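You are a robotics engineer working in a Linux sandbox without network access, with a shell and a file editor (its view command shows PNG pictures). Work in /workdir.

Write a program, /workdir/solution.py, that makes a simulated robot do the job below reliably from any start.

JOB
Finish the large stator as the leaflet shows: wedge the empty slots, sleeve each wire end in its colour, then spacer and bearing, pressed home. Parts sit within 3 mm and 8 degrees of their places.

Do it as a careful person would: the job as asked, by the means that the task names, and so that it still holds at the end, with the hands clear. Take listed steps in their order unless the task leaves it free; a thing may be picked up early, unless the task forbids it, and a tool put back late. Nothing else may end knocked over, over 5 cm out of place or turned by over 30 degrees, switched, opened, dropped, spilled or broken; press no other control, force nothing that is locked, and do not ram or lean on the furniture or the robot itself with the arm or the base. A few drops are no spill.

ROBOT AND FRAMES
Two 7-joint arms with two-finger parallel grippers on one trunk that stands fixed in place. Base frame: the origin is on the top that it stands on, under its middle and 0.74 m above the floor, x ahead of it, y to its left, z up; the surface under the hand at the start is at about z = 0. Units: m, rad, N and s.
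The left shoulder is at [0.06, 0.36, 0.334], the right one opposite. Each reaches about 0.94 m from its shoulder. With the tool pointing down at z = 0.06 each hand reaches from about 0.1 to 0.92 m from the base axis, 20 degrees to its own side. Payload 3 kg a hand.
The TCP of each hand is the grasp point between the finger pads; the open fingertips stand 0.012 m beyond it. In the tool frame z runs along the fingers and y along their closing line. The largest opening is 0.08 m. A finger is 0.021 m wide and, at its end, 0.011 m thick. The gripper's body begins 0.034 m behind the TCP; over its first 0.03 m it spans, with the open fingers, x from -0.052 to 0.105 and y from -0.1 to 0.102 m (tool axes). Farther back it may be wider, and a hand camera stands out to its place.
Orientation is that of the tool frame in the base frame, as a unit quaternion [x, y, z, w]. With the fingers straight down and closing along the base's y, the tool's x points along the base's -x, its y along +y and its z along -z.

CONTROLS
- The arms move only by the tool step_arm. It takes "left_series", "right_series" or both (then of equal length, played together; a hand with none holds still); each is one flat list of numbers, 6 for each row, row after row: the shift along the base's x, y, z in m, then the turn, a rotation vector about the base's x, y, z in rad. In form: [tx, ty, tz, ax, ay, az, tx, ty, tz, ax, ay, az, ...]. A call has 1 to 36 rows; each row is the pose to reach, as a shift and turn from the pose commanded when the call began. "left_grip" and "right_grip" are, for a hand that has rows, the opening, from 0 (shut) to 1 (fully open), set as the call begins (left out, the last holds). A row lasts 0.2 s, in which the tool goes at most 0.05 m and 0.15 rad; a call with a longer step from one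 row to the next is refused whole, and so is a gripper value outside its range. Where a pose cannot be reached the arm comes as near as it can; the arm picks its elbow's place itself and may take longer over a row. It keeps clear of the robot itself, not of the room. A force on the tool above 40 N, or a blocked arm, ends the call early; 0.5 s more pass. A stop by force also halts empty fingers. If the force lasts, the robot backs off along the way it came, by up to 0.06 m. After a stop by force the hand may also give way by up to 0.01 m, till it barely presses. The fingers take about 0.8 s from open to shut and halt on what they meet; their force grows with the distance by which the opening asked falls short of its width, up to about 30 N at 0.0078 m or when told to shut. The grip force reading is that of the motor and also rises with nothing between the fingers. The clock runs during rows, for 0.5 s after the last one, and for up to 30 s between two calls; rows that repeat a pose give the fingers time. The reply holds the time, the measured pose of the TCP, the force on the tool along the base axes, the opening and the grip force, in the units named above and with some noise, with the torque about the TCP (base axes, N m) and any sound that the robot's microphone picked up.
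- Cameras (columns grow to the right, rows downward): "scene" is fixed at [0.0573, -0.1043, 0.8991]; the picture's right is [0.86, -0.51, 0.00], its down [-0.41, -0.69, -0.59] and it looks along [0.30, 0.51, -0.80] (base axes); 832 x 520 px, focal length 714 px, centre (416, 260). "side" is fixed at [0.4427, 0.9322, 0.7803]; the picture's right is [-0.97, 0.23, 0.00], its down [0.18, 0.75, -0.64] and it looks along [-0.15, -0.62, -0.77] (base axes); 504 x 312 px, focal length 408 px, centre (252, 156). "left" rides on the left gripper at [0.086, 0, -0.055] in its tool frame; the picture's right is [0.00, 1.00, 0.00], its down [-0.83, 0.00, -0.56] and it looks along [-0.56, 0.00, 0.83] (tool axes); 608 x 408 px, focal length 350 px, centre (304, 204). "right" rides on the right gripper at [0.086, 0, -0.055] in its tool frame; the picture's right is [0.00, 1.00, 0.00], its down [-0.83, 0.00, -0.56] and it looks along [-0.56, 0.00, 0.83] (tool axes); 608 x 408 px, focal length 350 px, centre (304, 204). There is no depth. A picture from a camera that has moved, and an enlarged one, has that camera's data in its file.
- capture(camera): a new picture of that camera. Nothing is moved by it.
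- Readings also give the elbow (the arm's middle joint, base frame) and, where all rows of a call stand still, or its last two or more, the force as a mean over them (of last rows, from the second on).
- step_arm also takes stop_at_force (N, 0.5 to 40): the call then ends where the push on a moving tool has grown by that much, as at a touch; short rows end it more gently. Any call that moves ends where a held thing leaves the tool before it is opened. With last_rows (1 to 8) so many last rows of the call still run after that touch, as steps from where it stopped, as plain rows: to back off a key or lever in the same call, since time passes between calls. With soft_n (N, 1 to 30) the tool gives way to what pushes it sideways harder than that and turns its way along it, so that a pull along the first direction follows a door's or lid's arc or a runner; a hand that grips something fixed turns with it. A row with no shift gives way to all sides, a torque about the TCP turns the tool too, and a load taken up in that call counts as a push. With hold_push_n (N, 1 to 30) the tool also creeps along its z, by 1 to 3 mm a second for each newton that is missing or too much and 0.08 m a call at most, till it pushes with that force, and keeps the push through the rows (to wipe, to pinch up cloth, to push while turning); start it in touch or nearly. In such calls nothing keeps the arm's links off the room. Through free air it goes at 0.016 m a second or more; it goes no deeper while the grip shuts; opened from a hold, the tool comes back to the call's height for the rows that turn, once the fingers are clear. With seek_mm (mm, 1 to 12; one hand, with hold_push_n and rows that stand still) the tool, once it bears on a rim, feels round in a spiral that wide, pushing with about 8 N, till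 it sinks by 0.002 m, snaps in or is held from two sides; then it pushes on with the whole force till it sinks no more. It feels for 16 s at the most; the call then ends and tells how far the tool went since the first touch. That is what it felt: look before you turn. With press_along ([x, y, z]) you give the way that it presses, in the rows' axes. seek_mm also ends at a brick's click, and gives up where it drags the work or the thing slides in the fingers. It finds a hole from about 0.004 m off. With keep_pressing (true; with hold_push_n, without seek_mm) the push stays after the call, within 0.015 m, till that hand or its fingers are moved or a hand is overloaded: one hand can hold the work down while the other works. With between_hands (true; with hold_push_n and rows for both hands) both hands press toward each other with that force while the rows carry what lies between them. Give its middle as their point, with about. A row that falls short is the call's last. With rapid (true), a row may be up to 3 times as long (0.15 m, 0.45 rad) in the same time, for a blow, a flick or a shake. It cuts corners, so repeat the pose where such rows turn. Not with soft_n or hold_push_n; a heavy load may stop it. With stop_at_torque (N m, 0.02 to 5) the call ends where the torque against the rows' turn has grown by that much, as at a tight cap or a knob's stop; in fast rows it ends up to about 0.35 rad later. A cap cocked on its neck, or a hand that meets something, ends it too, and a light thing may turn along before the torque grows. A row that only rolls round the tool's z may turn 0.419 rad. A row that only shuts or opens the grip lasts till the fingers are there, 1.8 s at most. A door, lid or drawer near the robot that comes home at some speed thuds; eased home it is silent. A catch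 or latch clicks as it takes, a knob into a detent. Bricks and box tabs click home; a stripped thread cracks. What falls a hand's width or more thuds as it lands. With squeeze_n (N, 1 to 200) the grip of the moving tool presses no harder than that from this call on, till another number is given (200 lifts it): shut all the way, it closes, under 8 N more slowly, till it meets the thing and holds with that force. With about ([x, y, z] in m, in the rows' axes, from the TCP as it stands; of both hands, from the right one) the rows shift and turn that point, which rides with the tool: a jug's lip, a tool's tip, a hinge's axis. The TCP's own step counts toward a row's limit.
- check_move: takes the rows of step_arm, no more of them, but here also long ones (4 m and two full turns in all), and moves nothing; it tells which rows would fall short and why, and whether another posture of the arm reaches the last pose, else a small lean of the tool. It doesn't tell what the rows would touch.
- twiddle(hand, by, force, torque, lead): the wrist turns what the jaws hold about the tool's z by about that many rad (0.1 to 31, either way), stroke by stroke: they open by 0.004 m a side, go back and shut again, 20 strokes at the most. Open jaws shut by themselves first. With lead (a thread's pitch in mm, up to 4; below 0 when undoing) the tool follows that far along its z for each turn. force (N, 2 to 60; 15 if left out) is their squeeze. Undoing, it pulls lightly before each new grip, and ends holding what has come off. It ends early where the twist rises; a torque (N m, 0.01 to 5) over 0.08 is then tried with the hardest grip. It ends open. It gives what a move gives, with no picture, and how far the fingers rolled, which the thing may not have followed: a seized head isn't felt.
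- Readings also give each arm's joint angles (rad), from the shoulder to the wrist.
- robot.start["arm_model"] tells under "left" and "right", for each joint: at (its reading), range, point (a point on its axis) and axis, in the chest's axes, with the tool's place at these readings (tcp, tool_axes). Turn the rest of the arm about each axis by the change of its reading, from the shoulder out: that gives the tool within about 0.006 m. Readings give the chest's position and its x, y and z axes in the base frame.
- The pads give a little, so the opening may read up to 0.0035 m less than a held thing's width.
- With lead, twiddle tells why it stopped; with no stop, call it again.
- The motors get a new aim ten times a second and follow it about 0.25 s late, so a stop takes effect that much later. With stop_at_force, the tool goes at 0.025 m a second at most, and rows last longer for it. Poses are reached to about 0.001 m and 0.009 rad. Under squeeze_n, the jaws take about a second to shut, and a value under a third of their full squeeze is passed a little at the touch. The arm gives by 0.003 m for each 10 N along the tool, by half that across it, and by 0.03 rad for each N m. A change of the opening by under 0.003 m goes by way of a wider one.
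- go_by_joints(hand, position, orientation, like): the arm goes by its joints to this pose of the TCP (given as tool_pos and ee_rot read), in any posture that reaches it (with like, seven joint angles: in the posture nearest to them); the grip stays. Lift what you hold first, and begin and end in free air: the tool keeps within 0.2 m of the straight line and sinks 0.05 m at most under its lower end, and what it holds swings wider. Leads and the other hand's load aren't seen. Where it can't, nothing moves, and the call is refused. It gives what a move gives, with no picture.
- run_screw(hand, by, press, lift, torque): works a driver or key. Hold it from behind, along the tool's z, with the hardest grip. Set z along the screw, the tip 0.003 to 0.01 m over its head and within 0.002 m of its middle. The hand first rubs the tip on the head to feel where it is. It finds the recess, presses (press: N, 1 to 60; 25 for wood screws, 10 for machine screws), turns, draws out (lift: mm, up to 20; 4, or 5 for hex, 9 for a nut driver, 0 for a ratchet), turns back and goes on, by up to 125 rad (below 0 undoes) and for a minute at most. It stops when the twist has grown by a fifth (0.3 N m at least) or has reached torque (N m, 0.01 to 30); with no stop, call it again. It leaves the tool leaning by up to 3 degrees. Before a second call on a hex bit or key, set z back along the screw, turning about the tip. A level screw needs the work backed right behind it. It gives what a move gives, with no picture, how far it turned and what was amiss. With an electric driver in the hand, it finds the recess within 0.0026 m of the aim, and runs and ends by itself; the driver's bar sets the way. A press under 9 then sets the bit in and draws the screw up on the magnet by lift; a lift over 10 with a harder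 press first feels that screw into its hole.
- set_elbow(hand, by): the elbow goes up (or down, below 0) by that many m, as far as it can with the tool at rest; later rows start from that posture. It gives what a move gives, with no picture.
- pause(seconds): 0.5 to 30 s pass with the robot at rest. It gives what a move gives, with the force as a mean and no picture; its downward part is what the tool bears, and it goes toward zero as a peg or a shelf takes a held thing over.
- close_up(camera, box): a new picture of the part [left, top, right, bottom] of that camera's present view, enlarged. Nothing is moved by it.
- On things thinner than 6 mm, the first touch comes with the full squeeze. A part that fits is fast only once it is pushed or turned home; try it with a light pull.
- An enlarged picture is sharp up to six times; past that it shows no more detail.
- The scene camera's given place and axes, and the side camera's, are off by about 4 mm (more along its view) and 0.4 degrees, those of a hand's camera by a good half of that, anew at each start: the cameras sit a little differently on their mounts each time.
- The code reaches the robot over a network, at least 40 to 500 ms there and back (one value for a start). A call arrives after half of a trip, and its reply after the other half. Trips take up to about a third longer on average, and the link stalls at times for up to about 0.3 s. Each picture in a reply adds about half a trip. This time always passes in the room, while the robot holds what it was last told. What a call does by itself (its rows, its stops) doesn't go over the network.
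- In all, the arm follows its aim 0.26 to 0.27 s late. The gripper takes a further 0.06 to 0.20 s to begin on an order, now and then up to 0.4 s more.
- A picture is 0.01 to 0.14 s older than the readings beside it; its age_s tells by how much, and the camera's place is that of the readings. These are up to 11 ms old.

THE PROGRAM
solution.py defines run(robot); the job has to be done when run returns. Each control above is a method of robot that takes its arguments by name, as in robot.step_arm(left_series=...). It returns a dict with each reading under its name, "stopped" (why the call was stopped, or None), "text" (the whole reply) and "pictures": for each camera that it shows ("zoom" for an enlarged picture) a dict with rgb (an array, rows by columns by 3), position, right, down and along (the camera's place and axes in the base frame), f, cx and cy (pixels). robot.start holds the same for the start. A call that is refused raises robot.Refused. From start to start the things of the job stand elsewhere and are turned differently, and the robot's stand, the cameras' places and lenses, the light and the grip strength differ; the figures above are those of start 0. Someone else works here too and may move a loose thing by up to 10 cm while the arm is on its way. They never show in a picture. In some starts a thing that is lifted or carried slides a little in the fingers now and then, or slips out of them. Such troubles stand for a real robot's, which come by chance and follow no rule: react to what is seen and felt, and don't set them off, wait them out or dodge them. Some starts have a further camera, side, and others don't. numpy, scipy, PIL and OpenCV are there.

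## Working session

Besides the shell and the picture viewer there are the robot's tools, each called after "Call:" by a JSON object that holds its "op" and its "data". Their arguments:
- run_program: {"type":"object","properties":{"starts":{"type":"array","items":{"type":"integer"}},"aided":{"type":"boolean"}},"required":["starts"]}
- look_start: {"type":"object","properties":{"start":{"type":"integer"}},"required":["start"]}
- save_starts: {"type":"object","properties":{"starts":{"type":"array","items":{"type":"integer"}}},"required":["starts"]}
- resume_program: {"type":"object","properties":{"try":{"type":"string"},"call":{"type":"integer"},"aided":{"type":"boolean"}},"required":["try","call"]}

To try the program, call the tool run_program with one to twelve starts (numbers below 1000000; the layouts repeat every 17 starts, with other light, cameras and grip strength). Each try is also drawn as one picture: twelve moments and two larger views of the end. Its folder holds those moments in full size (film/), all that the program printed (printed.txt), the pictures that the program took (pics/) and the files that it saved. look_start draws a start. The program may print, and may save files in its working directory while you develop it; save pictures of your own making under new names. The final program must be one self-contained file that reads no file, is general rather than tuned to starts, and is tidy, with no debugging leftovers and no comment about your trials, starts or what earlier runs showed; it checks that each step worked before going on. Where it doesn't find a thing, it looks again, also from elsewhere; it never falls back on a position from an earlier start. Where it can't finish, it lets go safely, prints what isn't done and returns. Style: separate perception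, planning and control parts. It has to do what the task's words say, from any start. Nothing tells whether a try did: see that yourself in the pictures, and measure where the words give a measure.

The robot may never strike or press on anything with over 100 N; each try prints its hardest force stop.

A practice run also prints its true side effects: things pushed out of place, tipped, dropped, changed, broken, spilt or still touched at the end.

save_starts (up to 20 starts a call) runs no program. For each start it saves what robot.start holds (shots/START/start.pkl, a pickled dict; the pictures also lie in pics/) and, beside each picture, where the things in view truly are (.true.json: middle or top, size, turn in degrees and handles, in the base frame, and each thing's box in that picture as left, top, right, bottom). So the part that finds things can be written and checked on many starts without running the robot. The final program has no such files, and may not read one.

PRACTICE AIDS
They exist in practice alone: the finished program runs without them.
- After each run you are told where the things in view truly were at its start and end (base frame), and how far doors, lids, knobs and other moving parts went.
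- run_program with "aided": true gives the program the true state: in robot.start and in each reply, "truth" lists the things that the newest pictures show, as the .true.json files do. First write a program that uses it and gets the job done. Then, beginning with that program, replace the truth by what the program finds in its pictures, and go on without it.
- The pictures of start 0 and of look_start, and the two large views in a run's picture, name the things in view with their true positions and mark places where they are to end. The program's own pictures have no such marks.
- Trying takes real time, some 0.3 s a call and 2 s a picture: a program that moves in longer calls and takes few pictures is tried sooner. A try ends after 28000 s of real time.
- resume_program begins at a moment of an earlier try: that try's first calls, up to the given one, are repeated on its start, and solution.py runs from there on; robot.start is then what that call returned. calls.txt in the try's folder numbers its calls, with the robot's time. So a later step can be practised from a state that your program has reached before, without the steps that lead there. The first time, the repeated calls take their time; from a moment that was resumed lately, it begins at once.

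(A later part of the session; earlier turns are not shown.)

```bash
cd /workdir && sed -n 1,290p src/30_plan.py
```

```text
# ==========================================================================
# Planning: kinematics, free room, and the choice of hand, grasp and posture
# ==========================================================================

DOWN = pose(axes=np.diag([-1.0, 1.0, -1.0]))
FULL_OPENING = 0.08
TRAVEL_HEIGHT = 0.18        # of the TCP between strokes
SHORT_STROKE = 0.05
APPROACH, LETTING_GO = 10 * MM, 6 * MM      # by how much the fingers then stand wider than the part
TALLEST, FARTHEST = 0.28, 0.64              # height and depth allowed for where the table has not been searched
FINGERTIP, FINGER_WIDTH = 12 * MM, 21 * MM
HOVER = 2.5 * MM            # a stroke that ends in a touch is planned to this far above it
YAWS = np.arange(0, 360, 10) * DEG
TILTS = np.array([0, 6, -6, 12, -12, 18, -18, 23, -23, 30, -30, 40, -40, 50, -50]) * DEG
LYING_TILTS = np.array([45, 40, 35, 30, -30, -25, -20]) * DEG
ELBOW_SWINGS = (0.0, 0.7, -0.7, 1.5, -1.5)
# Postures from folded ahead to turned outward, with the shoulder edge-on to the work.  Any way may lead over them.
FOLDED = np.array([(0.6, -0.8, 0.0, 2.45, 0.0, 1.4, -0.8), (0.0, -0.8, 0.0, 2.45, 0.0, 1.4, -0.8),
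                   (-1.2, -0.8, 0.0, 2.45, 0.0, 1.4, -0.8), (0.0, 0.2, -1.3, 1.8, 0.2, 1.3, -0.8),
                   (0.85, 0.25, -2.15, 1.95, 0.2, 1.3, -0.8)])
PARKED = {'left': FOLDED[-1], 'right': FOLDED[1]}
LEAST_ROOM = 0.3            # of the margin wished for

# Low and high corners in the tool frame: body, block, plug, camera rod, camera, camera's back, wrist.
HAND_BODY = np.array([((-33, -103, -110), (33, 101, -34)), ((-54, -19, -85), (-30, 19, -45)),
                      ((-54, -45, -85), (-30, -19, -53)), ((30, -18, -75), (75, 18, -51)),
                      ((75, -14, -75), (106, 14, -49)), ((30, -20, -110), (112, 20, -62)),
                      ((-45, -45, -170), (45, 100, -110))]) * MM


def hand_boxes(opening, load=None):
    """The hand's body, its fingers at this opening, and the corners of what they hold."""
    half, gape, boxes = FINGER_WIDTH / 2, opening / 2, []
    for side in (-1, 1):
        for thick, back, front in ((11 * MM, -8 * MM, FINGERTIP), (27 * MM, -40 * MM, -8 * MM)):
            ys = sorted((side * gape, side * (gape + thick)))
            boxes.append(((-half, ys[0], back), (half, ys[1], front)))
    if load is not None:
        boxes.append((load.min(0), load.max(0)))
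    return np.concatenate([HAND_BODY, boxes])


class Chain:
    """The kinematics of one arm, for many postures at once."""

    def __init__(self, start, hand):
        model = start['arm_model'][hand]
        chest = pose(start['chest position'], np.array(start['chest axes']).T)
        self.zero = np.array(model['at'])
        self.low, self.high = np.array(model['range']).T
        self.low[1] = max(self.low[1], -1.4)      # leaning back farther, the arm comes too near its own foot
        self.points = carried(chest, np.array(model['point']))
        self.axes = np.array(model['axis']) @ chest[:3, :3].T
        self.axes /= np.linalg.norm(self.axes, axis=1, keepdims=True)
        self.tool = chest @ pose(model['tcp'], Rotation.from_matrix(np.array(model['tool_axes']).T).as_matrix())
        self.twists = np.zeros((7, 4, 4))
        self.twists[:, :3, :3] = np.cross(np.eye(3), self.axes[:, None])
        self.twists[:, :3, 3] = np.cross(self.points, self.axes)

    def forward(self, postures):
        """The tool's poses, and a point and the direction of each joint's axis."""
        angles = (postures - self.zero).T[..., None, None]
        links = np.eye(4) + np.sin(angles) * self.twists[:, None] + (1 - np.cos(angles)) * (self.twists @ self.twists)[:, None]
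        for j in range(1, 7):
            links[j] = links[j - 1] @ links[j]
        points = np.einsum('jnab,jb->nja', links[..., :3, :], np.c_[self.points, np.ones(7)])
        return links[6] @ self.tool, points, np.einsum('jnab,jb->nja', links[..., :3, :3], self.axes)

    def inverse(self, goals, postures, steps):
        """Postures near the given ones for these tool poses, and whether each got there."""
        postures, errors, busy = postures.copy(), np.ones(len(goals)), np.arange(len(goals))
        for _ in range(steps):
            tools, points, axes = self.forward(postures[busy])
            twist = goals[busy, :3, :3] @ tools[:, :3, :3].transpose(0, 2, 1)
            angle = np.arccos(np.clip((np.trace(twist, 0, 1, 2) - 1) / 2, -0.999, 1))
            twist = (twist[:, [2, 0, 1], [1, 2, 0]] - twist[:, [1, 2, 0], [2, 0, 1]]) / np.sinc(angle / np.pi)[:, None] / 2
            error = np.c_[goals[busy, :3, 3] - tools[:, :3, 3], 0.3 * twist]
            errors[busy] = np.linalg.norm(error, axis=1) + (angle > 1)
            weights = np.sqrt(np.clip(self.slack(postures[busy]) / 0.15, 0.2, 1))
            slopes = np.concatenate([np.cross(axes, tools[:, None, :3, 3] - points), 0.3 * axes], 2) * weights[..., None]
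            step = slopes @ np.linalg.solve(slopes.transpose(0, 2, 1) @ slopes + 1e-4 * np.eye(6), error[..., None])
            step = step[..., 0] * weights
            step /= np.maximum(1, np.abs(step).max(1, keepdims=True) / 0.5)
            before, postures[busy] = postures[busy], np.clip(postures[busy] + step, self.low + 0.012, self.high - 0.012)
            busy = busy[np.abs(postures[busy] - before).max(1) > 0.0005]
            if not len(busy):
                break
        return postures, errors < MM

    def slack(self, postures):
        return np.minimum(postures - self.low, self.high - postures)

    def seeds(self, goals):
        """For each goal, first guesses with the elbow swung to several sides, and some by chance."""
        hand = np.sign(self.axes[0, 2])
        offset = goals[:, :2, 3] - 0.2 * goals[:, :2, 2] - self.points[0, :2]
        heading = hand * np.arctan2(offset[:, 1], offset[:, 0])
        roll = heading - hand * np.arctan2(-goals[:, 1, 0], -goals[:, 0, 0])
        middle = (self.low[6] + self.high[6]) / 2
        seeds = np.tile([0, -0.3, 0, 2.5, 0, 0.9, 0], (len(goals), len(ELBOW_SWINGS), 1))
        seeds[..., 0], seeds[..., 2] = heading[:, None] - np.array(ELBOW_SWINGS), np.array(ELBOW_SWINGS) * hand
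        seeds[..., 6] = ((roll - middle + np.pi) % (2 * np.pi) - np.pi + middle)[:, None]
        chance = np.random.default_rng(0).uniform(self.low, self.high, (len(goals), min(12, 2 + 100 // len(goals)), 7))
        chance[..., 0], chance[..., 3] = heading[:, None] - chance[..., 2] * hand, 2.5
        return np.clip(np.concatenate([seeds, chance], 1), self.low + 0.1, self.high - 0.1)

    def spheres(self, postures):
        """Spheres (centre and radius) round the arm from its shoulder to its elbow, and from there to its hand."""
        tools, points, axes = self.forward(postures)

        def along(first, last, radius, count):
            centres = first[:, None] + np.linspace(0, 1, count)[:, None] * (last - first)[:, None]
            return np.concatenate([centres, np.full(centres.shape[:2] + (1,), radius)], 2)

        shoulder, elbow, wrist = points[:, 1], points[:, 3], points[:, 5]
        flange = tools[:, :3, 3] - 0.16 * tools[:, :3, 2]
        upper = [along(shoulder - 0.07 * axes[:, 1], shoulder + 0.07 * axes[:, 1], 0.062, 4),
                 along(shoulder, points[:, 2], 0.062, 6)]
        middle, beside = (elbow + 2 * wrist) / 3, 0.08 * axes[:, 5]
        lower = [along(elbow, middle, 0.062, 5), along(middle + 0.6 * beside, wrist + beside, 0.05, 3),
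                 along(wrist, flange - 0.085 * tools[:, :3, 2], 0.056, 2),
                 along(flange, flange - 0.045 * tools[:, :3, 2], 0.048, 2)]
        return np.concatenate(upper, 1), np.concatenate(lower, 1)

    def foot(self):
        """Spheres round the arm's foot and column, with the distance that the robot keeps from them."""
        x, y, _ = self.points[0]
        return np.array([[x + dx, y, z, radius] for dx, z, radius in (
            (0, 0.0, 0.104), (0, 0.04, 0.104), (0, 0.08, 0.10), (0, 0.12, 0.094), (0, 0.16, 0.07), (0, 0.20, 0.07),
            (0, 0.24, 0.07), (0, 0.28, 0.07), (-0.05, 0.02, 0.12), (-0.1, 0.02, 0.11))])


def spheres(points, radius, margin):
    """Obstacles are rows of a centre, a radius and the margin wished for round it."""
    points = np.asarray(points, float).reshape(-1, 3)
    return np.c_[points, np.broadcast_to(radius, len(points)), np.full(len(points), margin)]


def obstacles_of(scene, aim=None):
    """Spheres round all that is known on the table, but for the part, wire or shaft at the aim."""
    groups = [spheres([(0.0, 0, z) for z in (0.0, 0.04, 0.08)], 0.055, 15 * MM),
              spheres([(-0.01 - 0.1 * z, 0, z) for z in np.arange(0.1, 0.8, 0.01)], np.linspace(0.04, 0.07, 70), 15 * MM)]
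    if scene.stator is None:
        return np.vstack(groups)
    posts = [spheres(carried(part.middle, grid([0.0], [0.0], span(part.shape.length / 2 - 2 * MM, 4 * MM))),
                     part.shape.width / 2, 12 * MM) for part in scene.parts if part.shape not in RINGS]
    posts += [spheres(carried(part.middle, arc((0, 0, 0), part.shape.width / 2 - 5 * MM, 8)[:, :3]), 6 * MM, 12 * MM)
              for part in scene.parts if part.shape in RINGS]
    for rack in scene.racks:
        if not any(part.shape is WEDGE and gap(part.pose, rack) < RACK_LENGTH / 2 for part in scene.parts):
            posts += [spheres(carried(rack, grid([station], [0.0], PEG_TOP - np.arange(2, 12, 3) * MM)), 2 * MM, 7 * MM)
                      for station in RACK_STATIONS]
    for angle in WIRE_ANGLES:
        heights = np.arange(78, 115, 3) * MM
        sleeved = any(seat.shape is SLEEVE and seat.angle == angle and seat.state != 'empty' for seat in scene.seats)
        posts.append(spheres(carried(scene.stator @ turn(z=angle), grid([SLEEVE.radius], [0.0], heights)),
                             np.where(sleeved & (heights < SLEEVE.home), SLEEVE.width / 2, MM), 7 * MM))
    posts.append(spheres(carried(scene.stator, grid([0.0], [0.0], np.arange(81, 110, 4) * MM)), 6 * MM, 7 * MM))
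    groups += [post for post in posts
               if aim is None or np.linalg.norm(post[:, :2].mean(0) - aim[:2, 3]) > 5 * MM]
    disc = grid(span(60 * MM, 6 * MM), span(60 * MM, 6 * MM), [WINDING_TOP - 4 * MM])
    groups.append(spheres(carried(scene.stator, disc[np.hypot(*disc[:, :2].T) < 56 * MM]), 4 * MM, 3 * MM))
    wall = np.vstack([arc((0, 0, z), STATOR_RADIUS - 6 * MM, 40)[:, :3] for z in np.arange(20, 61, 10) * MM])
    groups.append(spheres(carried(scene.stator, wall), 7 * MM, 8 * MM))
    nest = grid(span(NEST_DEPTH / 2 - 6 * MM, 8.5 * MM), span(NEST_WIDTH / 2 - 6 * MM, 8.5 * MM), [NEST_TOP - 7 * MM])
    groups.append(spheres(carried(scene.stator, nest[np.hypot(*nest[:, :2].T) > 45 * MM]), 8 * MM, 4 * MM))
    for rack in scene.racks:
        board = grid(span(72 * MM, 9 * MM), span(14 * MM, 7 * MM), [RACK_TOP / 2])
        groups.append(spheres(carried(rack, board), RACK_TOP / 2 + MM, 4 * MM))
    if scene.leaflet is not None:
        y, rise = grid(span(LEAFLET_WIDTH / 2 + 0.015, 0.015), np.linspace(0, 1, 21)).T
        face = np.c_[rise * LEAFLET_LEAN + 16 * MM, y, rise * LEAFLET_HEIGHT - 8 * MM]
        groups.append(spheres(carried(scene.leaflet, face), 20 * MM, 16 * MM))
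    return np.vstack(groups)


def room_round_boxes(tools, boxes, obstacles):
    """For each tool pose, the least distance of its boxes from an obstacle, in margins."""
    obstacles = np.broadcast_to(obstacles, (len(tools),) + obstacles.shape[-2:])
    local = ((obstacles[..., :3] - tools[:, None, :3, 3]) @ tools[:, :3, :3]).astype(np.float32)
    distance = np.inf
    for low, high in boxes.astype(np.float32):
        outside = local - np.clip(local, low, high)
        distance = np.minimum(distance, np.einsum('ijk,ijk->ij', outside, outside))
    return ((np.sqrt(distance) - obstacles[..., 3]) / obstacles[..., 4]).min(1, initial=1.0)


@dataclass
class Stroke:
    """A way straight down to a pose: the pose above it, and the posture in which the arm starts there."""
    hand: str
    low: np.ndarray
    high: np.ndarray
    posture: np.ndarray
    cost: float
    index: int      # of its low pose among those asked for


def cheapest_first(plans):
    return sorted(plans, key=lambda plan: plan.cost)


class Planner:
    def __init__(self, start, scene):
        self.scene = scene
        self.chains = {hand: Chain(start, hand) for hand in HANDS}
        self.postures = {hand: np.array(start[f'{hand}_joint angles']) for hand in HANDS}
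        self.trails = {hand: [] for hand in HANDS}      # the postures that each arm has been through
        self.failed = []
        self.feet = np.vstack([chain.foot() for chain in self.chains.values()])
        self.idle_arm = {hand: np.concatenate(self.chains[other].spheres(PARKED[other][None]), 1)[0]
                         for hand, other in zip(HANDS, HANDS[::-1])}

    def headroom(self, points):
        """How far these points are from the table, from unsearched things on it, and from the wall behind it."""
        floor, wall = TALLEST, FARTHEST
        if self.scene.leaflet is not None:
            floor = TALLEST * (np.linalg.norm(points[..., :2] - self.scene.stator[:2, 3], axis=-1) > WORK_RADIUS + 0.1)
            wall = max(wall, self.scene.leaflet[0, 3] + LEAFLET_DEPTH - 20 * MM)
        return np.minimum(points[..., 2] - floor, wall - points[..., 0])

    def hand_room(self, tools, boxes, obstacles, least_margin=MM):
        """Free room round the hand, in margins up to 1, from the things, the arms' feet and the table."""
        obstacles = np.vstack([obstacles, spheres(self.feet[:, :3], self.feet[:, 3] - 2 * MM, 15 * MM)])
        obstacles[:, 4] = np.maximum(obstacles[:, 4], least_margin)
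        obstacles = obstacles[cdist(obstacles[:, :3], tools[:, :3, 3]).min(1) - obstacles[:, 3] < 0.23]
        room = np.concatenate([room_round_boxes(tools[k:k + 200], boxes, obstacles) for k in range(0, len(tools), 200)])
        for k, box in enumerate(boxes):
            corners = grid(*box.T) @ tools[:, :3, :3].transpose(0, 2, 1) + tools[:, None, :3, 3]
            margin = max(least_margin, 12 * MM if k < len(HAND_BODY) else MM)
            room = np.minimum(room, self.headroom(corners).min(1) / margin)
        return room

    def arm_room(self, hand, postures, obstacles):
        """Free room round the arm's links, and between its hand and its own upper arm or the other arm."""
        chain, margin = self.chains[hand], 30 * MM
        upper, lower = chain.spheres(postures)
        links = np.concatenate([upper[:, -2:], lower], 1)
        obstacles = np.vstack([obstacles[::5, :4], self.feet, self.idle_arm[hand] + [0, 0, 0, 25 * MM]])
        distance = (cdist(links[..., :3].reshape(-1, 3), obstacles[:, :3]) - obstacles[:, 3]).min(1)
        distance = np.minimum(distance.reshape(links.shape[:2]), self.headroom(links)) - links[..., 3]
        shoulder, wrist = upper[:, :7, None], lower[:, None, 4:] + [0, 0, 0, 15 * MM]
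        own = np.linalg.norm(shoulder[..., :3] - wrist[..., :3], axis=-1) - shoulder[..., 3] - wrist[..., 3]
        arms = np.concatenate([upper, np.tile(self.idle_arm[hand] + [0, 0, 0, 15 * MM], (len(upper), 1, 1))], 1)
        arms = np.concatenate([arms, np.full(arms.shape[:2] + (1,), margin)], 2)
        return np.minimum(np.minimum(distance.min(1), own.min((1, 2))) / margin,
                          room_round_boxes(chain.forward(postures)[0], HAND_BODY, arms))

    def strokes(self, hand, lows, opening, aim=None, shortest=SHORT_STROKE):
        """The best stroke down to each of these poses that has one, the best of all first."""
        chain, obstacles, lows = self.chains[hand], obstacles_of(self.scene, aim), np.array(lows)
        room = self.hand_room(lows, hand_boxes(opening), obstacles) if len(lows) else np.zeros(0)
        clear = np.flatnonzero(room > LEAST_ROOM)
        if not len(clear):
            return []
        seeds = chain.seeds(lows[clear])
        postures, index = seeds.reshape(-1, 7), np.repeat(clear, seeds.shape[1])
        room, slack, found = room[index], np.full(len(index), np.inf), {}
        for rise, onward in ((0.0, 0.0), (0.5, 0.0), (1.0, 0.0), (1.0, 0.5), (1.0, 1.0)):
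            goals = lows[index]
            goals[:, 2, 3] += rise * shortest
            goals[:, 2, 3] += onward * np.maximum(TRAVEL_HEIGHT - goals[:, 2, 3], 0)
            before = postures
            postures, there = chain.inverse(goals, postures, 12 if rise else 40)
            there &= (np.abs(postures - before).max(1) < 0.7) | (rise == 0)
            if there.any():
                room[there] = np.minimum(room[there], self.arm_room(hand, postures[there], obstacles))
            stretch = np.linalg.norm(chain.forward(postures)[1][:, 5] - chain.points[1], axis=1)
            slack = np.min([slack, chain.slack(postures).min(1), 8 * (0.72 - stretch)], 0)
            keep = there & (room > LEAST_ROOM)
            if not keep.any():
                break
            postures, goals, index, room, slack = (array[keep] for array in (postures, goals, index, room, slack))
            if rise == 1:
                costs = (4 * (1 - room) + 2 * np.clip(1 - slack / 0.25, 0, 1) ** 2 + 1.5 * (1 - onward)
                         + 0.4 * np.abs(postures[:, 2]) + np.maximum(np.abs(postures[:, 4]) - 1.2, 0)
                         + 0.05 * np.abs(postures - self.postures[hand]).sum(1) + self.doubts(hand, lows[index], postures))
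                for k, goal, posture, cost in zip(index, goals, postures, costs):
                    if k not in found or cost < found[k].cost:
                        found[k] = Stroke(hand, lows[k], goal, posture, cost, k)
        return cheapest_first(found.values())

    def doubts(self, hand, lows, postures):
        """The extra cost of strokes that are like those that have failed."""
        return sum(3.0 * (np.linalg.norm(lows[:, :3, 3] - stroke.low[:3, 3], axis=1) < 0.02)
                   * (np.abs(postures - stroke.posture).max(1) < 0.5) for stroke in self.failed if stroke.hand == hand)

    def route(self, hand, start, goal, boxes):
        """Postures to go through, by straight lines in the joints, or None: the shortest way on a roadmap."""
        chain, obstacles = self.chains[hand], obstacles_of(self.scene)
```

```bash
cd /workdir && sed -n 290,560p src/30_plan.py; cat src/40_control.py
```

```text
        chain, obstacles = self.chains[hand], obstacles_of(self.scene)

        def rooms(postures):
            tools = chain.forward(postures)[0]
            return self.hand_room(tools, boxes, obstacles, 20 * MM), self.arm_room(hand, postures, obstacles), tools[:, 2, 3]

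        ends = np.array([start, goal])
        end_hand, end_arm, _ = rooms(ends)

        def fit(postures):
            hand_room, arm_room, height = rooms(postures)
            wanted = (end_hand - 0.1 + 2 * cdist(postures, ends, 'chebyshev')).min(1)
            return (hand_room >= np.minimum(wanted, 0.95)) & (arm_room >= min(end_arm.min() - 0.1, 0.6)), height

        def clear(one, other):
            good, height = fit(np.linspace(one, other, int(np.abs(other - one).max() / 0.05) + 3))
            return good.all() and height.min() > min(height[0], height[-1]) - 0.03

        random = np.random.default_rng(0)
        for count in (100, 0, 500):
            shares = np.clip(random.uniform(-0.5, 1.5, (count, 1)), 0, 1)
            nodes = start + shares * (goal - start) + random.normal(size=(count, 7)) * random.uniform(0.05, 0.6, (count, 1))
            nodes = np.clip(np.vstack([FOLDED, *self.trails[hand][-8:], nodes]), chain.low + 0.03, chain.high - 0.03)
            way = shortest_way(np.vstack([ends, nodes[fit(nodes)[0]]]), clear)
            if way:
                return way
        return None


def shortest_way(nodes, clear):
    """The shortest way from the first node to the second, or None.  Its legs are checked as they are needed."""
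    lengths, checked = cdist(nodes, nodes) + 0.5, set()
    for _ in range(40 + len(nodes) // 2):
        before, path = dijkstra(lengths, indices=1, return_predecessors=True)[1], [0]
        if before[0] < 0:
            break
        while path[-1] != 1:
            path.append(before[path[-1]])
        for leg in zip(path, path[1:]):
            if leg not in checked and not clear(*nodes[list(leg)]):
                lengths[leg] = lengths[leg[::-1]] = 0
                break
            checked.add(leg)
        else:
            return list(nodes[path[1:]])
    return None


@dataclass
class Grip:
    """How the tool holds a part."""
    held: np.ndarray      # the part's pose in the tool frame
    width: float
    opening: float        # of the fingers on their way to it
    hover: float          # over zero where the fingertips go down till they touch the ground
    cost: float


@dataclass
class Transfer:
    """How a part gets from one place to another."""
    part: Part
    grip: Grip
    pick: Stroke
    place: Stroke
    cost: float


def on_corner(tilt, roll=0.0):
    """The tool's pose, leaning about the closing line, that has the fingertips' lowest edge at the origin."""
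    return turn(y=tilt) @ turn(x=roll) @ DOWN @ shift(np.copysign(FINGER_WIDTH / 2, tilt), 0, -FINGERTIP)


def fingertips(tilt, height, roll=0.0):
    """That pose, shifted so that the pads' middle at this height is over the origin."""
    aside = min(FINGER_WIDTH / 2, height / np.tan(max(2 * abs(tilt), 1e-6)))
    return shift(np.copysign(1, tilt) * aside) @ on_corner(tilt, roll)


def grips(shape):
    """The grips on a part's top end from which it can be fitted: from above, and from the side for one that lies."""
    result = []
    for tilt in TILTS:
        tool = shift(z=shape.hold - FINGERTIP + on_corner(tilt)[2, 3]) @ turn(y=tilt) @ DOWN
        result += [Grip(np.linalg.inv(roll @ tool), width, width + APPROACH, 0.0, 3 * abs(tilt))
                   for roll, _, width in sides_of(shape)]
    for tilt in LYING_TILTS:      # the hand leans over the top end, and the pads cover 7 mm of it
        side, height = np.sign(tilt), shape.thickness / 2
        beyond = min(height / np.tan(abs(tilt)), FINGER_WIDTH * np.cos(tilt))
        lying = shift(side * (7 * MM - beyond), 0, height) @ turn(y=side * np.pi / 2)
        result.append(Grip(np.linalg.inv(on_corner(tilt)) @ lying, shape.width, shape.width + APPROACH, HOVER,
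                           1 + 3 * (np.pi / 2 - abs(tilt))))
    return result


def symmetries(shape):
    return np.array([turn(z=yaw) for yaw in ((0, np.pi) if shape is WEDGE else YAWS)])


def plan_picks(planner, hand, part, grip):
    """Strokes that take the part in this grip, with the fingers closing level."""
    if part.leaning:
        return []
    poses = part.pose @ symmetries(part.shape)
    if part.shape is not WEDGE:
        poses = np.vstack([poses, poses @ shift(z=-part.shape.length) @ turn(y=np.pi)])
    tools = shift(z=grip.hover) @ poses @ np.linalg.inv(grip.held)
    usable = (np.abs(tools[:, 2, 1]) < 6 * DEG) & (tools[:, 2, 2] < -0.5) & (part.upright != bool(grip.hover))
    return planner.strokes(hand, tools[usable], grip.opening, part.middle)


def plan_places(planner, hand, seat, grip):
    """Strokes that bring a part in this grip into its seat."""
    target = seat.pose(planner.scene.stator, seat.shape.release)
    tools = target @ symmetries(seat.shape) @ np.linalg.inv(grip.held)
    return planner.strokes(hand, tools, grip.width + LETTING_GO, target)


def plan_transfer(planner, parts, seat, active):
    """The best way to take one of these like parts to the seat, or None.  The active hand is preferred."""
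    options = [(grip.cost + 2.5 * (hand != active), hand, grip) for hand in HANDS for grip in grips(seat.shape)]
    transfers = []
    for handicap, hand, grip in sorted(options, key=lambda option: option[0]):
        if transfers and transfers[0].cost < handicap + 1:
            break
        picks = [(part, pick) for part in parts for pick in plan_picks(planner, hand, part, grip)[:2]
                 if not transfers or handicap + pick.cost < transfers[0].cost]
        places = plan_places(planner, hand, seat, grip) if picks else []
        for part, pick in picks if places else []:
            place = min(places, key=lambda stroke: stroke.cost + 0.1 * np.abs(stroke.posture - pick.posture).sum())
            transfers.append(Transfer(part, grip, pick, place, handicap + pick.cost + place.cost))
        transfers = cheapest_first(transfers)
    return transfers[0] if transfers else None


def order_seats(planner, seats):
    """The seats with the slots that are hardest for a grip from the side first: a fallen wedge gets the easiest."""
    def ease(seat):
        costs = [(grip.hover, grip.cost + stroke.cost) for hand in HANDS for grip in grips(WEDGE)
                 for stroke in plan_places(planner, hand, seat, grip)[:1]]
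        return [-min((cost for hover, cost in costs if hover == kind), default=np.inf) for kind in (HOVER, 0.0)]

    slots = [seat for seat in seats if seat.shape is WEDGE]
    return sorted(slots, key=ease) + seats[len(slots):]


def breed_grips(planner, hand, part, axis, width, skew):
    """Pairs of a grip and a stroke that close along this axis of a part, give or take the skew.

    The yaw, tilt and roll of the tool, and where it grips, are drawn by chance and bred for free room.
    """
    shape, random = part.shape, np.random.default_rng(len(planner.failed))
    corners, opening = box_round(part.pose, shape), width + APPROACH * (1 if skew < 15 * DEG or shape in RINGS else 2)
    bottom = max(corners[:, 2].min(), planner.scene.ground(part.middle[:3, 3]) - 2 * MM)
    spare = max(corners[:, 2].max() - bottom - WEDGE.thickness, 0)
    hover = HOVER * (spare < 5 * MM)
    base = shift(*part.middle[:2, 3], bottom + max(hover, 0.6 * MM)) @ turn(z=np.arctan2(-axis[0], axis[1]))
    limits = np.array([skew, 58 * DEG, min(spare / 0.05, 10 * DEG), min(np.ptp(corners @ base[:3, 0]) / 2 - 2 * MM, 10 * MM),
                       0 if hover else spare - 3 * MM, 1])
    weights = [shape not in RINGS, 1.5, 1, 1, 0.5, 0] * (limits > 0.5 * MM)
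    obstacles = obstacles_of(planner.scene, part.middle)
    if shape not in RINGS:
        radius = shape.thickness / 2
        body = grid([0.0], [radius - shape.width / 2, shape.width / 2 - radius], span(shape.length / 2 - radius, 2 * MM))
        obstacles = np.vstack([obstacles, spheres(carried(shift(z=hover) @ part.middle, body), radius, 5 * MM)])

    def tools_for(draws):
        return np.array([base @ shift(along, 0, abs(lift) + abs(roll) * (opening / 2 + 11 * MM))
                         @ turn(z=yaw + np.pi * (half > 0)) @ fingertips(tilt, 3 * MM, roll)
                         for yaw, tilt, roll, along, lift, half in draws * limits])

    def fitness(tools):
        """The free room, or less where the pads don't reach well over the part's axis."""
        spine = carried(shift(z=hover) @ part.middle, grid([0.0], [0.0], span(shape.length / 2 - MM, MM)))
        x, _, z = np.moveaxis((spine - tools[:, None, :3, 3]) @ tools[:, :3, :3], -1, 0)
        bite = np.minimum(FINGER_WIDTH / 2 - np.abs(x), FINGERTIP - z).max(1) / min(0.3 * shape.thickness, 2 * MM)
        grasp = np.where((bite > 1) & bool(hover), 1, bite * LEAST_ROOM)
        return np.minimum(planner.hand_room(tools, hand_boxes(opening), obstacles), np.minimum(grasp, 0.7))

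    draws = random.uniform(-1, 1, (1200, 6))
    for _ in range(6):
        scores = fitness(tools_for(draws))
        order = np.argsort(-scores, kind='stable')[:200]
        fit, scores = (array[order[scores[order] > LEAST_ROOM]] for array in (draws, scores))
        young = np.repeat(draws[order[:80]], 8, 0) + random.normal(size=(640, 6)) * random.uniform(0.01, 0.15, (640, 1))
        draws = np.vstack([draws[order], np.clip(young, -1, 1)])
    costs = np.abs(fit) @ weights + 6 * (0.7 - scores) + (width == shape.length)
    return [(Grip(np.linalg.inv(shift(z=-hover) @ stroke.low) @ part.pose, width, opening, hover, costs[stroke.index]), stroke)
            for stroke in planner.strokes(hand, tools_for(fit), opening, part.middle)]


def plan_rough_picks(planner, hand, part):
    """Pairs of a grip and a stroke that get hold of a part in a tight place anyhow, the best first."""
    shape, pairs = part.shape, []
    sides = [(axis, width) for axis, width in zip(part.pose[:3, :3].T, (shape.thickness, shape.width, shape.length))
             if abs(axis[2]) < 0.6]
    for skew in (45 * DEG,) if shape is not WEDGE and part.upright else (12 * DEG, 40 * DEG):
        for axis, width in sides if not pairs else []:
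            pairs += breed_grips(planner, hand, part, axis, width, min(skew, 20 * DEG) if width == shape.length else skew)
    return sorted(pairs, key=lambda pair: pair[0].cost + pair[1].cost)


def plan_put_downs(planner, part, grip, pick):
    """Strokes that set a part on a bare spot of the table as it was picked, but for its heading."""
    tool = shift(z=-grip.hover) @ pick.low
    bottom = box_round(tool @ grip.held, part.shape)[:, 2].min()
    tool = shift(*-(tool @ grip.held @ shift(z=-part.shape.length / 2))[:2, 3], HOVER - bottom) @ tool
    tools = [spot @ turn(z=yaw) @ tool for spot in planner.scene.spots for yaw in YAWS[::3]]
    return planner.strokes(pick.hand, tools, grip.opening)


def plan_relocation(planner, part, seat, active):
    """The best way to move a part to a bare spot from where it can be taken to the seat, or None."""
    options = [(grip.cost + pick.cost + 2.5 * (hand != active), grip, pick)
               for hand in HANDS for grip, pick in plan_rough_picks(planner, hand, part)[:1]]
    for cost, grip, pick in sorted(options, key=lambda option: option[0]):
        puts, transfers = plan_put_downs(planner, part, grip, pick), []
        for put in puts[:len(puts) // 2 + 1:len(puts) // 24 + 1]:
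            moved = planner.scene.laid_down(part, put.low @ grip.held)
            onward = plan_transfer(planner, [moved], seat, pick.hand)
            if onward:
                transfers.append(Transfer(part, grip, pick, put, cost + put.cost + onward.cost))
            if len(transfers) > 3:
                break
        if transfers:
            return cheapest_first(transfers)[0]
    return None


def plan_press(planner, seat, active):
    """The best stroke that brings the fingertips down on the part in a seat, or None."""
    shape = seat.shape
    top, tilts = seat.pose(planner.scene.stator, shape.home + HOVER), np.repeat(TILTS[:11], len(symmetries(shape)))
    tools = [top @ shift(5 * MM * (shape is WEDGE and tilt == 0)) @ symmetry @ fingertips(tilt, 0.4 * MM)      # off the windings
             for tilt in TILTS[:11] for symmetry in symmetries(shape)]
    for hand in sorted(HANDS, key=lambda hand: hand != active):
        strokes = planner.strokes(hand, tools, shape.straddle, top)
        if strokes:
            return min(strokes, key=lambda stroke: stroke.cost + 4 * abs(tilts[stroke.index]))
    return None


def plan_views(planner, hand, camera, point, distances):
    """Places at these distances from which the hand's camera sees the point from sides that differ widely."""
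    views = []

    def unhidden(tool):
        sight = np.linspace(point, (tool @ camera)[:3, 3], 30)[2:]
        return (planner.scene.ground(sight) < sight[:, 2]).all()

    def likeness(stroke):
        return sum(2 * max(0, 2 - np.linalg.norm(rotation_between(view.high, stroke.high))) ** 2 for view in views)

    for distance in distances:
        back = pose(-carried(camera, np.array([0, 0, distance])))
        tools = [pose(point) @ turn(z=yaw) @ turn(y=tilt) @ DOWN @ back for yaw in YAWS[::2] for tilt in (0, 20 * DEG)]
        strokes = planner.strokes(hand, [tool for tool in tools if unhidden(tool)], FULL_OPENING, shortest=0)
        if strokes:
            views.append(min(strokes, key=lambda stroke: stroke.cost + likeness(stroke) + 4 * stroke.low[2, 0]))
    return views


# ==========================================================================
# Control: one arm with its gripper and camera
# ==========================================================================

GUARD = 8.0      # a way down ends at this force


def floats(values):
    return [float(value) for value in np.ravel(values)]


class Arm:
    def __init__(self, robot, hand, planner):
        self.robot, self.hand, self.planner = robot, hand, planner
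        self.reply = robot.start
        self.aim = self.pose
        self.load, self.gripped = None, 0.0      # the held part's corners in the tool frame, and the opening on it
        self.mount, self.cast = None, np.zeros(2)
        self.view = robot.start['pictures'][hand]
        self.view_size = np.array(self.view['rgb'].shape[1::-1])
        self.camera = np.linalg.inv(pose(self.pose[:3, 3], planner.chains[hand].tool[:3, :3])) @ camera_pose(self.view)

    def reading(self, name):
        return np.array(self.reply[f'{self.hand}_{name}'])

    @property
    def pose(self):
        return pose(self.reading('tool_pos'), Rotation.from_quat(self.reading('ee_rot')).as_matrix())

    @property
    def posture(self):
        return self.reading('joint angles')

    @property
    def width(self):
        return float(self.reading('width'))

    def note(self, reply, goal):
        """Take in the reply to a move towards the goal.  Returns why it stopped early, or None."""
        self.reply = reply
        self.planner.postures[self.hand] = self.posture
        stopped = reply['stopped'] or ('out of reach' if 'out of reach' in reply['text'] else None)
        self.aim = self.pose if stopped else goal
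        if 'heard' in reply['text']: log('  HEARD',reply['text'][reply['text'].index('heard'):][:60].replace('\n',' '),'t',reply['time']) #DBG
        if stopped and 'changed' not in stopped: log('  STOP',stopped,self.pose[:3,3],goal[:3,3]) #DBG
        if self.load is not None and (self.width < self.gripped / 2 or 'left the tool' in reply['text']):
            self.load = None
            raise Slip('the part slipped out of the fingers')
        return stopped

    def travel(self, posture, goal=None):
        """Go through free air to this posture, or to the tool pose that it stands for."""
        boxes = hand_boxes(self.width, self.load)
        route = self.planner.route(self.hand, self.posture, posture, boxes)
        if route is None and self.aim[2, 3] < TRAVEL_HEIGHT - MM:      # there may be one from higher up
            log('  rising for a route') #DBG
            self.rise(TRAVEL_HEIGHT)
            route = self.planner.route(self.hand, self.posture, posture, boxes)
        if route is None:
            log('  no route',self.hand,self.posture.tolist(),posture.round(3).tolist()) #DBG
            raise Setback('there is no clear way for the arm')
        for stop in route:
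            self.planner.trails[self.hand].append(self.posture)
            self.hop(stop, goal if stop is route[-1] else None)

    def hop(self, posture, goal=None):
        """Go straight to a posture by the joints.

        Close to the robot's own body that is refused: such a hop is halved, and its last bit goes by rows.
        """
        tool = self.planner.chains[self.hand].forward(posture[None])[0][0] if goal is None else goal
        try:
            stopped = self.note(self.robot.go_by_joints(
                hand=self.hand, position=floats(tool[:3, 3]), like=floats(posture),
                orientation=floats(Rotation.from_matrix(tool[:3, :3]).as_quat())), tool)
        except self.robot.Refused:
            log('  refused',self.posture,posture) #DBG
            if np.abs(posture - self.posture).max() > 0.4 and np.linalg.norm(tool - self.aim) > 0.15:
                self.hop((self.posture + posture) / 2)
                return self.hop(posture, goal)
            stopped = self.move(tool) if self.reaches(tool) else 'out of reach'
        if np.abs(self.posture-posture).max()>.15: log('  other posture',self.posture,posture) #DBG
        if stopped:
            raise Setback(f'the arm did not get there ({stopped})')

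    def rows(self, goal, step):
        """Rows of step_arm for a straight line from the commanded pose to the goal."""
        move, twist = goal[:3, 3] - self.aim[:3, 3], rotation_between(self.aim, goal)
        count = int(np.clip(np.ceil(max(np.linalg.norm(move) / step, np.linalg.norm(twist) / 0.1)), 1, 33))
        return np.linspace(0, 1, count + 1)[1:, None] * np.r_[move, twist]

    def reaches(self, goal):
        reply = self.robot.check_move(**{f'{self.hand}_series': floats(self.rows(goal, 0.02))})
        if reply.get(f'{self.hand} hand would fall short'): log('  short',self.pose[:3,3],goal[:3,3],self.posture,reply['text']) #DBG
        return not reply.get(f'{self.hand} hand would fall short')

    def move(self, goal, step=0.02, rest=0, opening=None, force=None):
        """Move in a straight line, then rest for some rows.  Returns why it stopped early, or None."""
        rows = self.rows(goal, step)
        order = {f'{self.hand}_series': floats(np.vstack([rows] + [rows[-1]] * rest))}
        if opening is not None:
            order[f'{self.hand}_grip'] = float(min(opening / FULL_OPENING, 1))
        if force is not None:
            order['stop_at_force'] = force
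        return self.note(self.robot.step_arm(**order), goal)

    def glide(self, goal):
        """Move through what should be free air, feeling for things in the way, and come to rest."""
        stopped = self.move(goal, 5 * MM, rest=2, force=GUARD)
        if stopped:
            raise Setback(f'something is in the way ({stopped})')

    def rise(self, height):
        """Go straight up to this height, slowly at first."""
        for z, step in ((min(self.aim[2, 3] + 25 * MM, height), 5 * MM), (height, 0.02)):
            if z > self.aim[2, 3] + MM:
                self.move(shift(z=z - self.aim[2, 3]) @ self.aim, step)

    def grip(self, opening):
        """Set the fingers to this opening, and wait for them and the arm to come to rest."""
        self.move(self.aim, rest=1, opening=opening)

    def let_go(self, opening):
        self.load = None
        self.grip(opening)

    def picture(self, data):
        """A picture from the hand's camera.  Its place is reckoned from the tool's reading, so that the two agree."""
        position = self.pose[:3, 3] + camera_pose(data)[:3, :3] @ self.camera[:3, :3].T @ self.camera[:3, 3]
        p=Picture(dict(data, position=position), np.eye(4) if self.mount is None else self.mount, self.cast); p.raw=camera_pose(data); return p #DBG
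        return Picture(dict(data, position=position), np.eye(4) if self.mount is None else self.mount, self.cast)

    def close_up(self, corner, size):
        box = np.round(np.r_[corner, corner + size]).astype(int).tolist()
        self.last=self.robot.close_up(camera=self.hand, box=box); return self.last['pictures']['zoom'] #DBG
        return self.robot.close_up(camera=self.hand, box=box)['pictures']['zoom']

    def look(self, points):
        """A picture enlarged as far as it still holds these points."""
        local = carried(np.linalg.inv(self.pose @ self.camera), np.array(points))
        pixels = [self.view['cx'], self.view['cy']] + self.view['f'] * local[:, :2] / np.maximum(local[:, 2:], 0.01)
        size = self.view_size * np.clip((np.ptp(pixels, axis=0) / self.view_size).max(), 0.2, 1)
        middle = (pixels.min(0) + pixels.max(0)) / 2
        return self.picture(self.close_up(np.clip(middle - size / 2, 0, self.view_size - size), size))

    def overview(self):
        """The camera's whole view at twice its size, from four enlarged quarters."""
        half = self.view_size // 2
        quarters = [[self.close_up(half * (column, row), half) for column in (0, 1)] for row in (0, 1)]
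        rgb = np.vstack([np.hstack([quarter['rgb'] for quarter in row]) for row in quarters])
        picture = self.picture(dict(quarters[0][0], rgb=rgb))
        picture.balance()
        self.cast = picture.cast
        return picture
```

```bash
cd /workdir && cat src/90_debug.py; cat dev/t_find.py dev/fallen.py dev/lib.py
```

```text
from PIL import Image as _Image
_count=[0]
np.set_printoptions(suppress=True,precision=3,linewidth=200,legacy='1.25')
def show(name,picture,edges):
    im=np.clip(picture.rgb,0,255).astype(np.uint8)
    for u in picture.project(edges[:,:3]): cv2.circle(im,tuple(int(v) for v in np.round(np.clip(u,-1e4,1e4)*8)),8,(0,255,0),-1,cv2.LINE_AA,3)
    _count[0]+=1; _Image.fromarray(im).save('d%03d_%s.jpg'%(_count[0],name),quality=90)
def log(*a):
    with open('log.txt','a') as f: print(*a,file=f)

def things_of(reply):
    T=reply.get('truth') or []
    return T.get('things',[]) if isinstance(T,dict) else T
def true_held(reply,frame,part):
    mid=carried(frame,np.array([0,0,-part.shape.length/2]))
    for t in things_of(reply):
        if part.shape.name in t['name'] and np.linalg.norm(mid-t['centre'])<.02 and 'rack' not in t['name']:
            log('    TRUE-est',((t['centre']-mid)*1e3).round(1),'tilt',t.get('tilt'),'est tilt',round(np.arccos(min(1,frame[2,2]))/DEG,1))
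def truth(robot,scene):
    for t in things_of(robot.capture(camera='scene')):
        if any(k in t['name'] for k in('wedge','sleeve','spacer','shielded','large stator')) and (t.get('tilt') or 'rack' in t['name']): log('    T',t['name'],t['centre'],t['yaw'],t['tilt'])
def log_plan(tag,seat,t,job):
    log(tag,seat,t.pick.hand,round(t.cost,2),'tilt',round(np.arcsin(t.pick.low[2,0])/DEG),round(np.arcsin(t.place.low[2,0])/DEG),'w',round(t.grip.width*1e3),'side' if t.grip.hover else '','t',job.arm.reply['time'])
DROPS={}
_rng=[None]
def maybe_drop(job,part):
    if DROPS.get(part.colour,0)<=0 or job.transfer.place.low[2,3]<.06: return
    if part.colour=='white' and job.tries[job.seat]>1: return
    DROPS[part.colour]-=1; HIDE.add(part.colour)
    arm=job.arm
    if _rng[0] is None: _rng[0]=np.random.default_rng(int(abs(job.robot.start['pictures']['left']['rgb'].sum()))%100000)
    route=job.planner.route(arm.hand,arm.posture,job.transfer.place.posture,hand_boxes(arm.width,arm.load))
    f=_rng[0].uniform(.05,.8)*len(route)
    for stop in route[:int(f)]: arm.hop(stop)
    arm.hop(arm.posture+(route[int(f)]-arm.posture)*(f%1))
    log('FORCED DROP',part.colour,arm.pose[:3,3])
    arm.let_go(.05); arm.grip(.05); truth(job.robot,job.scene)
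    raise Slip('forced')
import pickle as _pickle, copy as _copy
def _plain(o):
    if isinstance(o,Picture): return dict(_kind='Picture',**dict(o.__dict__,rgb=np.round(o.rgb).clip(0,255).astype(np.uint8),tensors={}))
    if isinstance(o,Shape): return dict(_kind='Shape',name=o.name)
    if isinstance(o,(Part,Seat,Scene)): return dict(_kind=type(o).__name__,**{k:_plain(v) for k,v in o.__dict__.items()})
    if isinstance(o,list): return [_plain(v) for v in o]
    return o
def record(tag,reply,**kw):
    with open('r%03d_%s.pkl'%(_count[0]+1,tag),'wb') as f: _pickle.dump(dict({k:_plain(v) for k,v in kw.items()},truth=things_of(reply)),f)

HIDE=set()
def only_seats(keep):
    """keep: wedge angles in degrees and colours"""
    global order_seats,find_racks
    fs,fr,ins=order_seats,find_racks,Job.insert
    order_seats=lambda p,s:[x for k,x in enumerate(fs(p,s)) if (k if x.shape is WEDGE else x.colour) in keep]
    def racks(p,s):
        r,parts=fr(p,s); return r,[replace(x,colour='hidden') if x.colour in HIDE else x for x in parts]
    find_racks=racks
    def insert(self,seat): ins(self,seat); HIDE.clear()
    Job.insert=insert
def stress():
    global run
    _run=run
    def run(robot):
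        r=np.random.default_rng(int(robot.start['pictures']['scene']['rgb'].sum())%100000)
        c=str(r.choice(SLEEVE_COLOURS)); ring=str(r.choice(['brass','brass','steel']))
        DROPS.update({'white':1,c:1,ring:1}); only_seats({3,c,'brass',ring}); log('STRESS',DROPS)
        _run(robot)
def drop_survey():
    global run
    def run(robot):
        job=Job(robot); rng=np.random.default_rng(int(robot.start['pictures']['scene']['rgb'].sum())%100000)
        for arm in job.arms.values(): arm.rise(CLEAR_HEIGHT)
        job.survey(); scene=job.scene
        for seat in scene.seats:
            try:
                parts=[p for p in scene.parts if p.colour==seat.colour]
                t=plan_transfer(job.planner,parts,seat,job.arm.hand) if parts else None
                if t is None: continue
                job.take(t); arm=job.arm
                route=job.planner.route(arm.hand,arm.posture,t.place.posture,hand_boxes(arm.width,arm.load))
                if route is None: job.back_off(); continue
                way=np.array([arm.posture]+route); L=np.r_[0,np.cumsum(np.abs(np.diff(way,axis=0)).max(1))]; f=rng.uniform(0,1.05); f=min(f,.999)*L[-1]
                k=np.searchsorted(L,f)-1
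                for stop in route[:k]: arm.hop(stop)
                arm.hop(way[k]+(way[k+1]-way[k])*(f-L[k])/(L[k+1]-L[k]))
                log('DROP',seat.colour,round(f/L[-1],2),arm.pose[:3,3]); arm.let_go(.05)
            except (Setback,robot.Refused) as e:
                log('SETBACK',e); job.arm.load=None; job.withdraw()
        for picture in job.overviews():
            record('fallen',job.arm.last,picture=picture,scene=scene); show('fallen',picture,np.zeros((0,6)))
        pictures=job.pictures_of(job.stator_outline(),(0.21,0.21))
        record('onstator',job.arm.last,pictures=pictures,scene=scene)
exec(open('/workdir/dev/fallen.py').read())
from scipy.ndimage import uniform_filter
def attitudes(shape):
    turns=[turn(z=yaw)@turn(y=lean) for lean in np.arange(0,91,15)*DEG
           for yaw in np.linspace(0,2*np.pi,max(round(24*np.sin(lean)),1),endpoint=False)[:12 if lean>80*DEG else None]]
    return [frame@turn(z=roll) for frame in turns for roll in (np.arange(0,180,30)*DEG if shape is WEDGE else [0])]
def body(shape):
    if shape in RINGS: return arc((0,0,0),(shape.width+shape.bore)/4,8)[:,:3]
    return grid([0.0],[-3*MM,3*MM] if shape is WEDGE else [0.0],span(0.36*shape.length,0.18*shape.length))
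def find_loose(pictures,shape,colour,centre,reach,keep=lambda p:1,verbose=False):
    step=1.5*MM
    axes=[c+span(r+shape.length/2+shape.width/2,step) for c,r in zip(centre,reach)]
    points=grid(*axes); size=[len(a) for a in axes]
    votes=np.mean([p.is_colour(colour,points.reshape(size+[3])).ravel() for p in pictures],0)*keep(points)
    near=uniform_filter(votes.reshape(size),round(shape.width/step)).ravel()*(np.abs(points-centre)<=reach).all(1)
    places=np.argsort(-near)[:min(20000,(near>0.1).sum())]
    if not len(places): return []
    trials=[]
    for att in attitudes(shape):
        cells=np.round(carried(att,body(shape))/step).astype(int)@[size[1]*size[2],size[2],1]
        fill=votes[places[:,None]+cells].mean(1)
        top=np.argsort(-fill)[:1500 if shape in RINGS else 200]
        first=points[places[top[0]]]
        frame=shift(*first)@att@shift(z=shape.length/2)
        sc=np.mean([p.edge_scores(placed(frame,e),points[places[top]]-first,1.0*MM) for p,e in views_of(pictures,shape,frame).items()],0)*fill[top]
        k=sc.argmax(); trials.append((sc[k],shift(*points[places[top[k]]])@att))
    trials.sort(key=lambda t:-t[0]); fits=[]
    for s,middle in trials[:8]:
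        for flip in (0,np.pi)[:1+(shape is WEDGE)]:
            frame=middle@turn(y=flip)@shift(z=shape.length/2)
            for reaches in ((2.5,2,1.5),(1.2,.8,.6,.4)):
                score,frame=refine(views_of(pictures,shape,frame),frame,[2*MM]*3+[10*DEG,10*DEG,15*DEG if shape is WEDGE else FIXED],np.array(reaches)*MM)
            part=Part(shape,colour,frame); share=np.mean([p.is_colour(colour,carried(part.middle,body(shape))).mean() for p in pictures])
            fits.append((score*share,part,score,share,s))
    return sorted(fits,key=lambda f:-f[0])
if __name__=='__main__':
  ims=[]
  for s,scene,over,pics,T in fallen('040'):
    st=scene.stator
    for t in T:
        c=np.array(t['centre']); shape,colour=KIND[t['name']]; r=np.hypot(*(c-st[:3,3])[:2])
        if c[2]<.062 or (shape is SLEEVE and abs(c[2]-.094)<.002): continue
        t0=time.time(); P=pics+over[:1]
        fits=find_loose(P,shape,colour,st[:3,3]+[0,0,.09],np.array([.064,.064,.026]))
        f=fits[0]; err=np.linalg.norm(f[1].middle[:3,3]-c)*1e3
        print(s[4:],t['name'],'r%.0f z%.0f tilt %d'%(r*1e3,c[2]*1e3,t['tilt']),'| err %.1f tilt %.0f'%(err,np.arccos(f[1].pose[2,2])/DEG),np.round([f[0],*f[2:]],2),'good:',[(k,round(g[0],2)) for k,g in enumerate(fits) if np.linalg.norm(g[1].middle[:3,3]-c)<.0025][:2],'%.0fs'%(time.time()-t0),flush=True)
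exec(open('/workdir/dev/lib.py').read())
KIND={'slot wedge':(WEDGE,'white'),'brass spacer':(SPACER,'brass'),'shielded bearing':(BEARING,'steel'),**{c+' sleeve':(SLEEVE,c) for c in SLEEVE_COLOURS}}
def fallen(run):
    """per start: name, first scene, overviews, stator pictures, truths"""
    for d in sorted(glob.glob('/workdir/runs/'+run+'_start*')):
        s=d.split('/')[-1]; F=[r for _,r in recs(s+'/r*_fallen')]; O=[r for _,r in recs(s+'/r*_onstator')]; S=[r for _,r in recs(s+'/r*_survey')]
        T={}
        for r in F+O:
            for t in r['truth']:
                if t['name'] in KIND: T[(t['name'],tuple(np.round(t['centre'],2)))]=t
        yield s,F[0]['scene'],[r['picture'] for r in F],O[0]['pictures'],list(T.values())
import sys,glob,json,time,pickle; sys.path.insert(0,'/workdir/dev')
for _f in sorted(glob.glob('/workdir/src/[0-8]*.py')): exec(compile(open(_f).read(),_f,'exec'))
from PIL import Image
from layouts import layout,start
from stitch import stitched
from mont import mont
np.set_printoptions(suppress=True,precision=3,linewidth=200,legacy='1.25')
def raw(f):
    d=json.load(open(f+'.json')); d['rgb']=np.array(Image.open(f+'.png').convert('RGB')); return d
def draw(pic,X,im=None,col=(0,255,0),r=1):
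    if im is None: im=np.clip(pic.rgb,0,255).astype(np.uint8)
    for u in pic.project(X[:,:3]): cv2.circle(im,tuple(int(v) for v in np.round(np.clip(u,-1e4,1e4)*8)),int(8*r),col,-1,cv2.LINE_AA,3)
    return im
def zooms(run): return sorted(f[:-4] for f in glob.glob(f'/workdir/runs/{run}/pics/*_zoom.png'))
def over(run,k=0):
    Z=[raw(f) for f in zooms(run)[k:k+4]]; p=Picture(dict(Z[0],rgb=np.vstack([np.hstack([z['rgb'] for z in Z[:2]]),np.hstack([z['rgb'] for z in Z[2:]])]))); p.balance(); return p

log=print
def show(*a): pass
def record(*a,**k): pass
def _unplain(o):
    if isinstance(o,list): return [_unplain(v) for v in o]
    if isinstance(o,dict) and '_kind' in o:
        k=o['_kind']
        if k=='Shape': return globals()[o['name'].upper()]
        r=object.__new__(globals()[k]); r.__dict__.update({a:_unplain(b) for a,b in o.items() if a!='_kind'})
        if k=='Picture': r.rgb=r.rgb.astype(np.float32)
        return r
    return o
def recs(pattern):
    for f in sorted(glob.glob('/workdir/runs/'+pattern+'.pkl')):
        yield f[14:-4],{k:_unplain(v) for k,v in pickle.load(open(f,'rb')).items()}
```

```bash
cd /workdir && cat > dev/final.sh <<'E'
#!/bin/bash
cd /workdir; cat src/[0-8]*.py | grep -v '#DBG' | python3 -c "import sys; print(sys.stdin.read().rstrip())" > solution.py; python3 -m py_compile solution.py && echo built final && wc -l solution.py
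E
chmod +x dev/final.sh; dev/final.sh; awk 'length>120{print FILENAME":"NR": "length}' solution.py | wc -l; awk 'length>125{print NR": "length": "$0}' solution.py; python3 -m pyflakes solution.py 2>&1 | head; grep -n -E "log\(|show\(|record\(|truth" solution.py; cat dev/lf.sh
```

```text
built final
1835 solution.py
22
684: 138:         _, frame = search_level(views, frame, 7 * MM, 0.35 * MM, span(6 * DEG, 3 * DEG) if shape is WEDGE or not part.upright else (0.0,))
857: 127:         links = np.eye(4) + np.sin(angles) * self.twists[:, None] + (1 - np.cos(angles)) * (self.twists @ self.twists)[:, None]
1271: 127:     return [(Grip(np.linalg.inv(shift(z=-hover) @ stroke.low) @ part.pose, width, opening, hover, costs[stroke.index]), stroke)
1317: 129:     tools = [top @ shift(5 * MM * (shape is WEDGE and tilt == 0)) @ symmetry @ fingertips(tilt, 0.4 * MM)      # off the windings
1621: 134:                           key=lambda fit: 0.2 * (gap(fit[1].middle, scene.stator) < STATOR_RADIUS) - fit[0])      # it has look-alikes
1645: 129:         arm.move(shift(z=-2 * grip.hover) @ goal, 0.7 * MM if grip.hover else 3 * MM, rest=2, force=TOUCH if grip.hover else 5.0)
python3.13: No module named pyflakes
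221:# Limits of log(red / green) and log(blue / green) in white light.
244:    level = np.log(np.maximum(rgb, 0) + 4)
#!/bin/bash
# filtered full log: dev/lf.sh run [extra exclude]
grep -v -E "^  seat |^  stator |^collars|^stator score|^calibrate|^survey|lying\?|loose 1|T .* rack${2:+|$2}" /workdir/runs/$1/log.txt | sed 's/array//g; s/stopped in row/row/; s/the commanded pose.*one//; s/  */ /g; s/\[ /[/g; s/ ,/,/g; s/ \]/]/g' | cut -c1-${W:-170}
```

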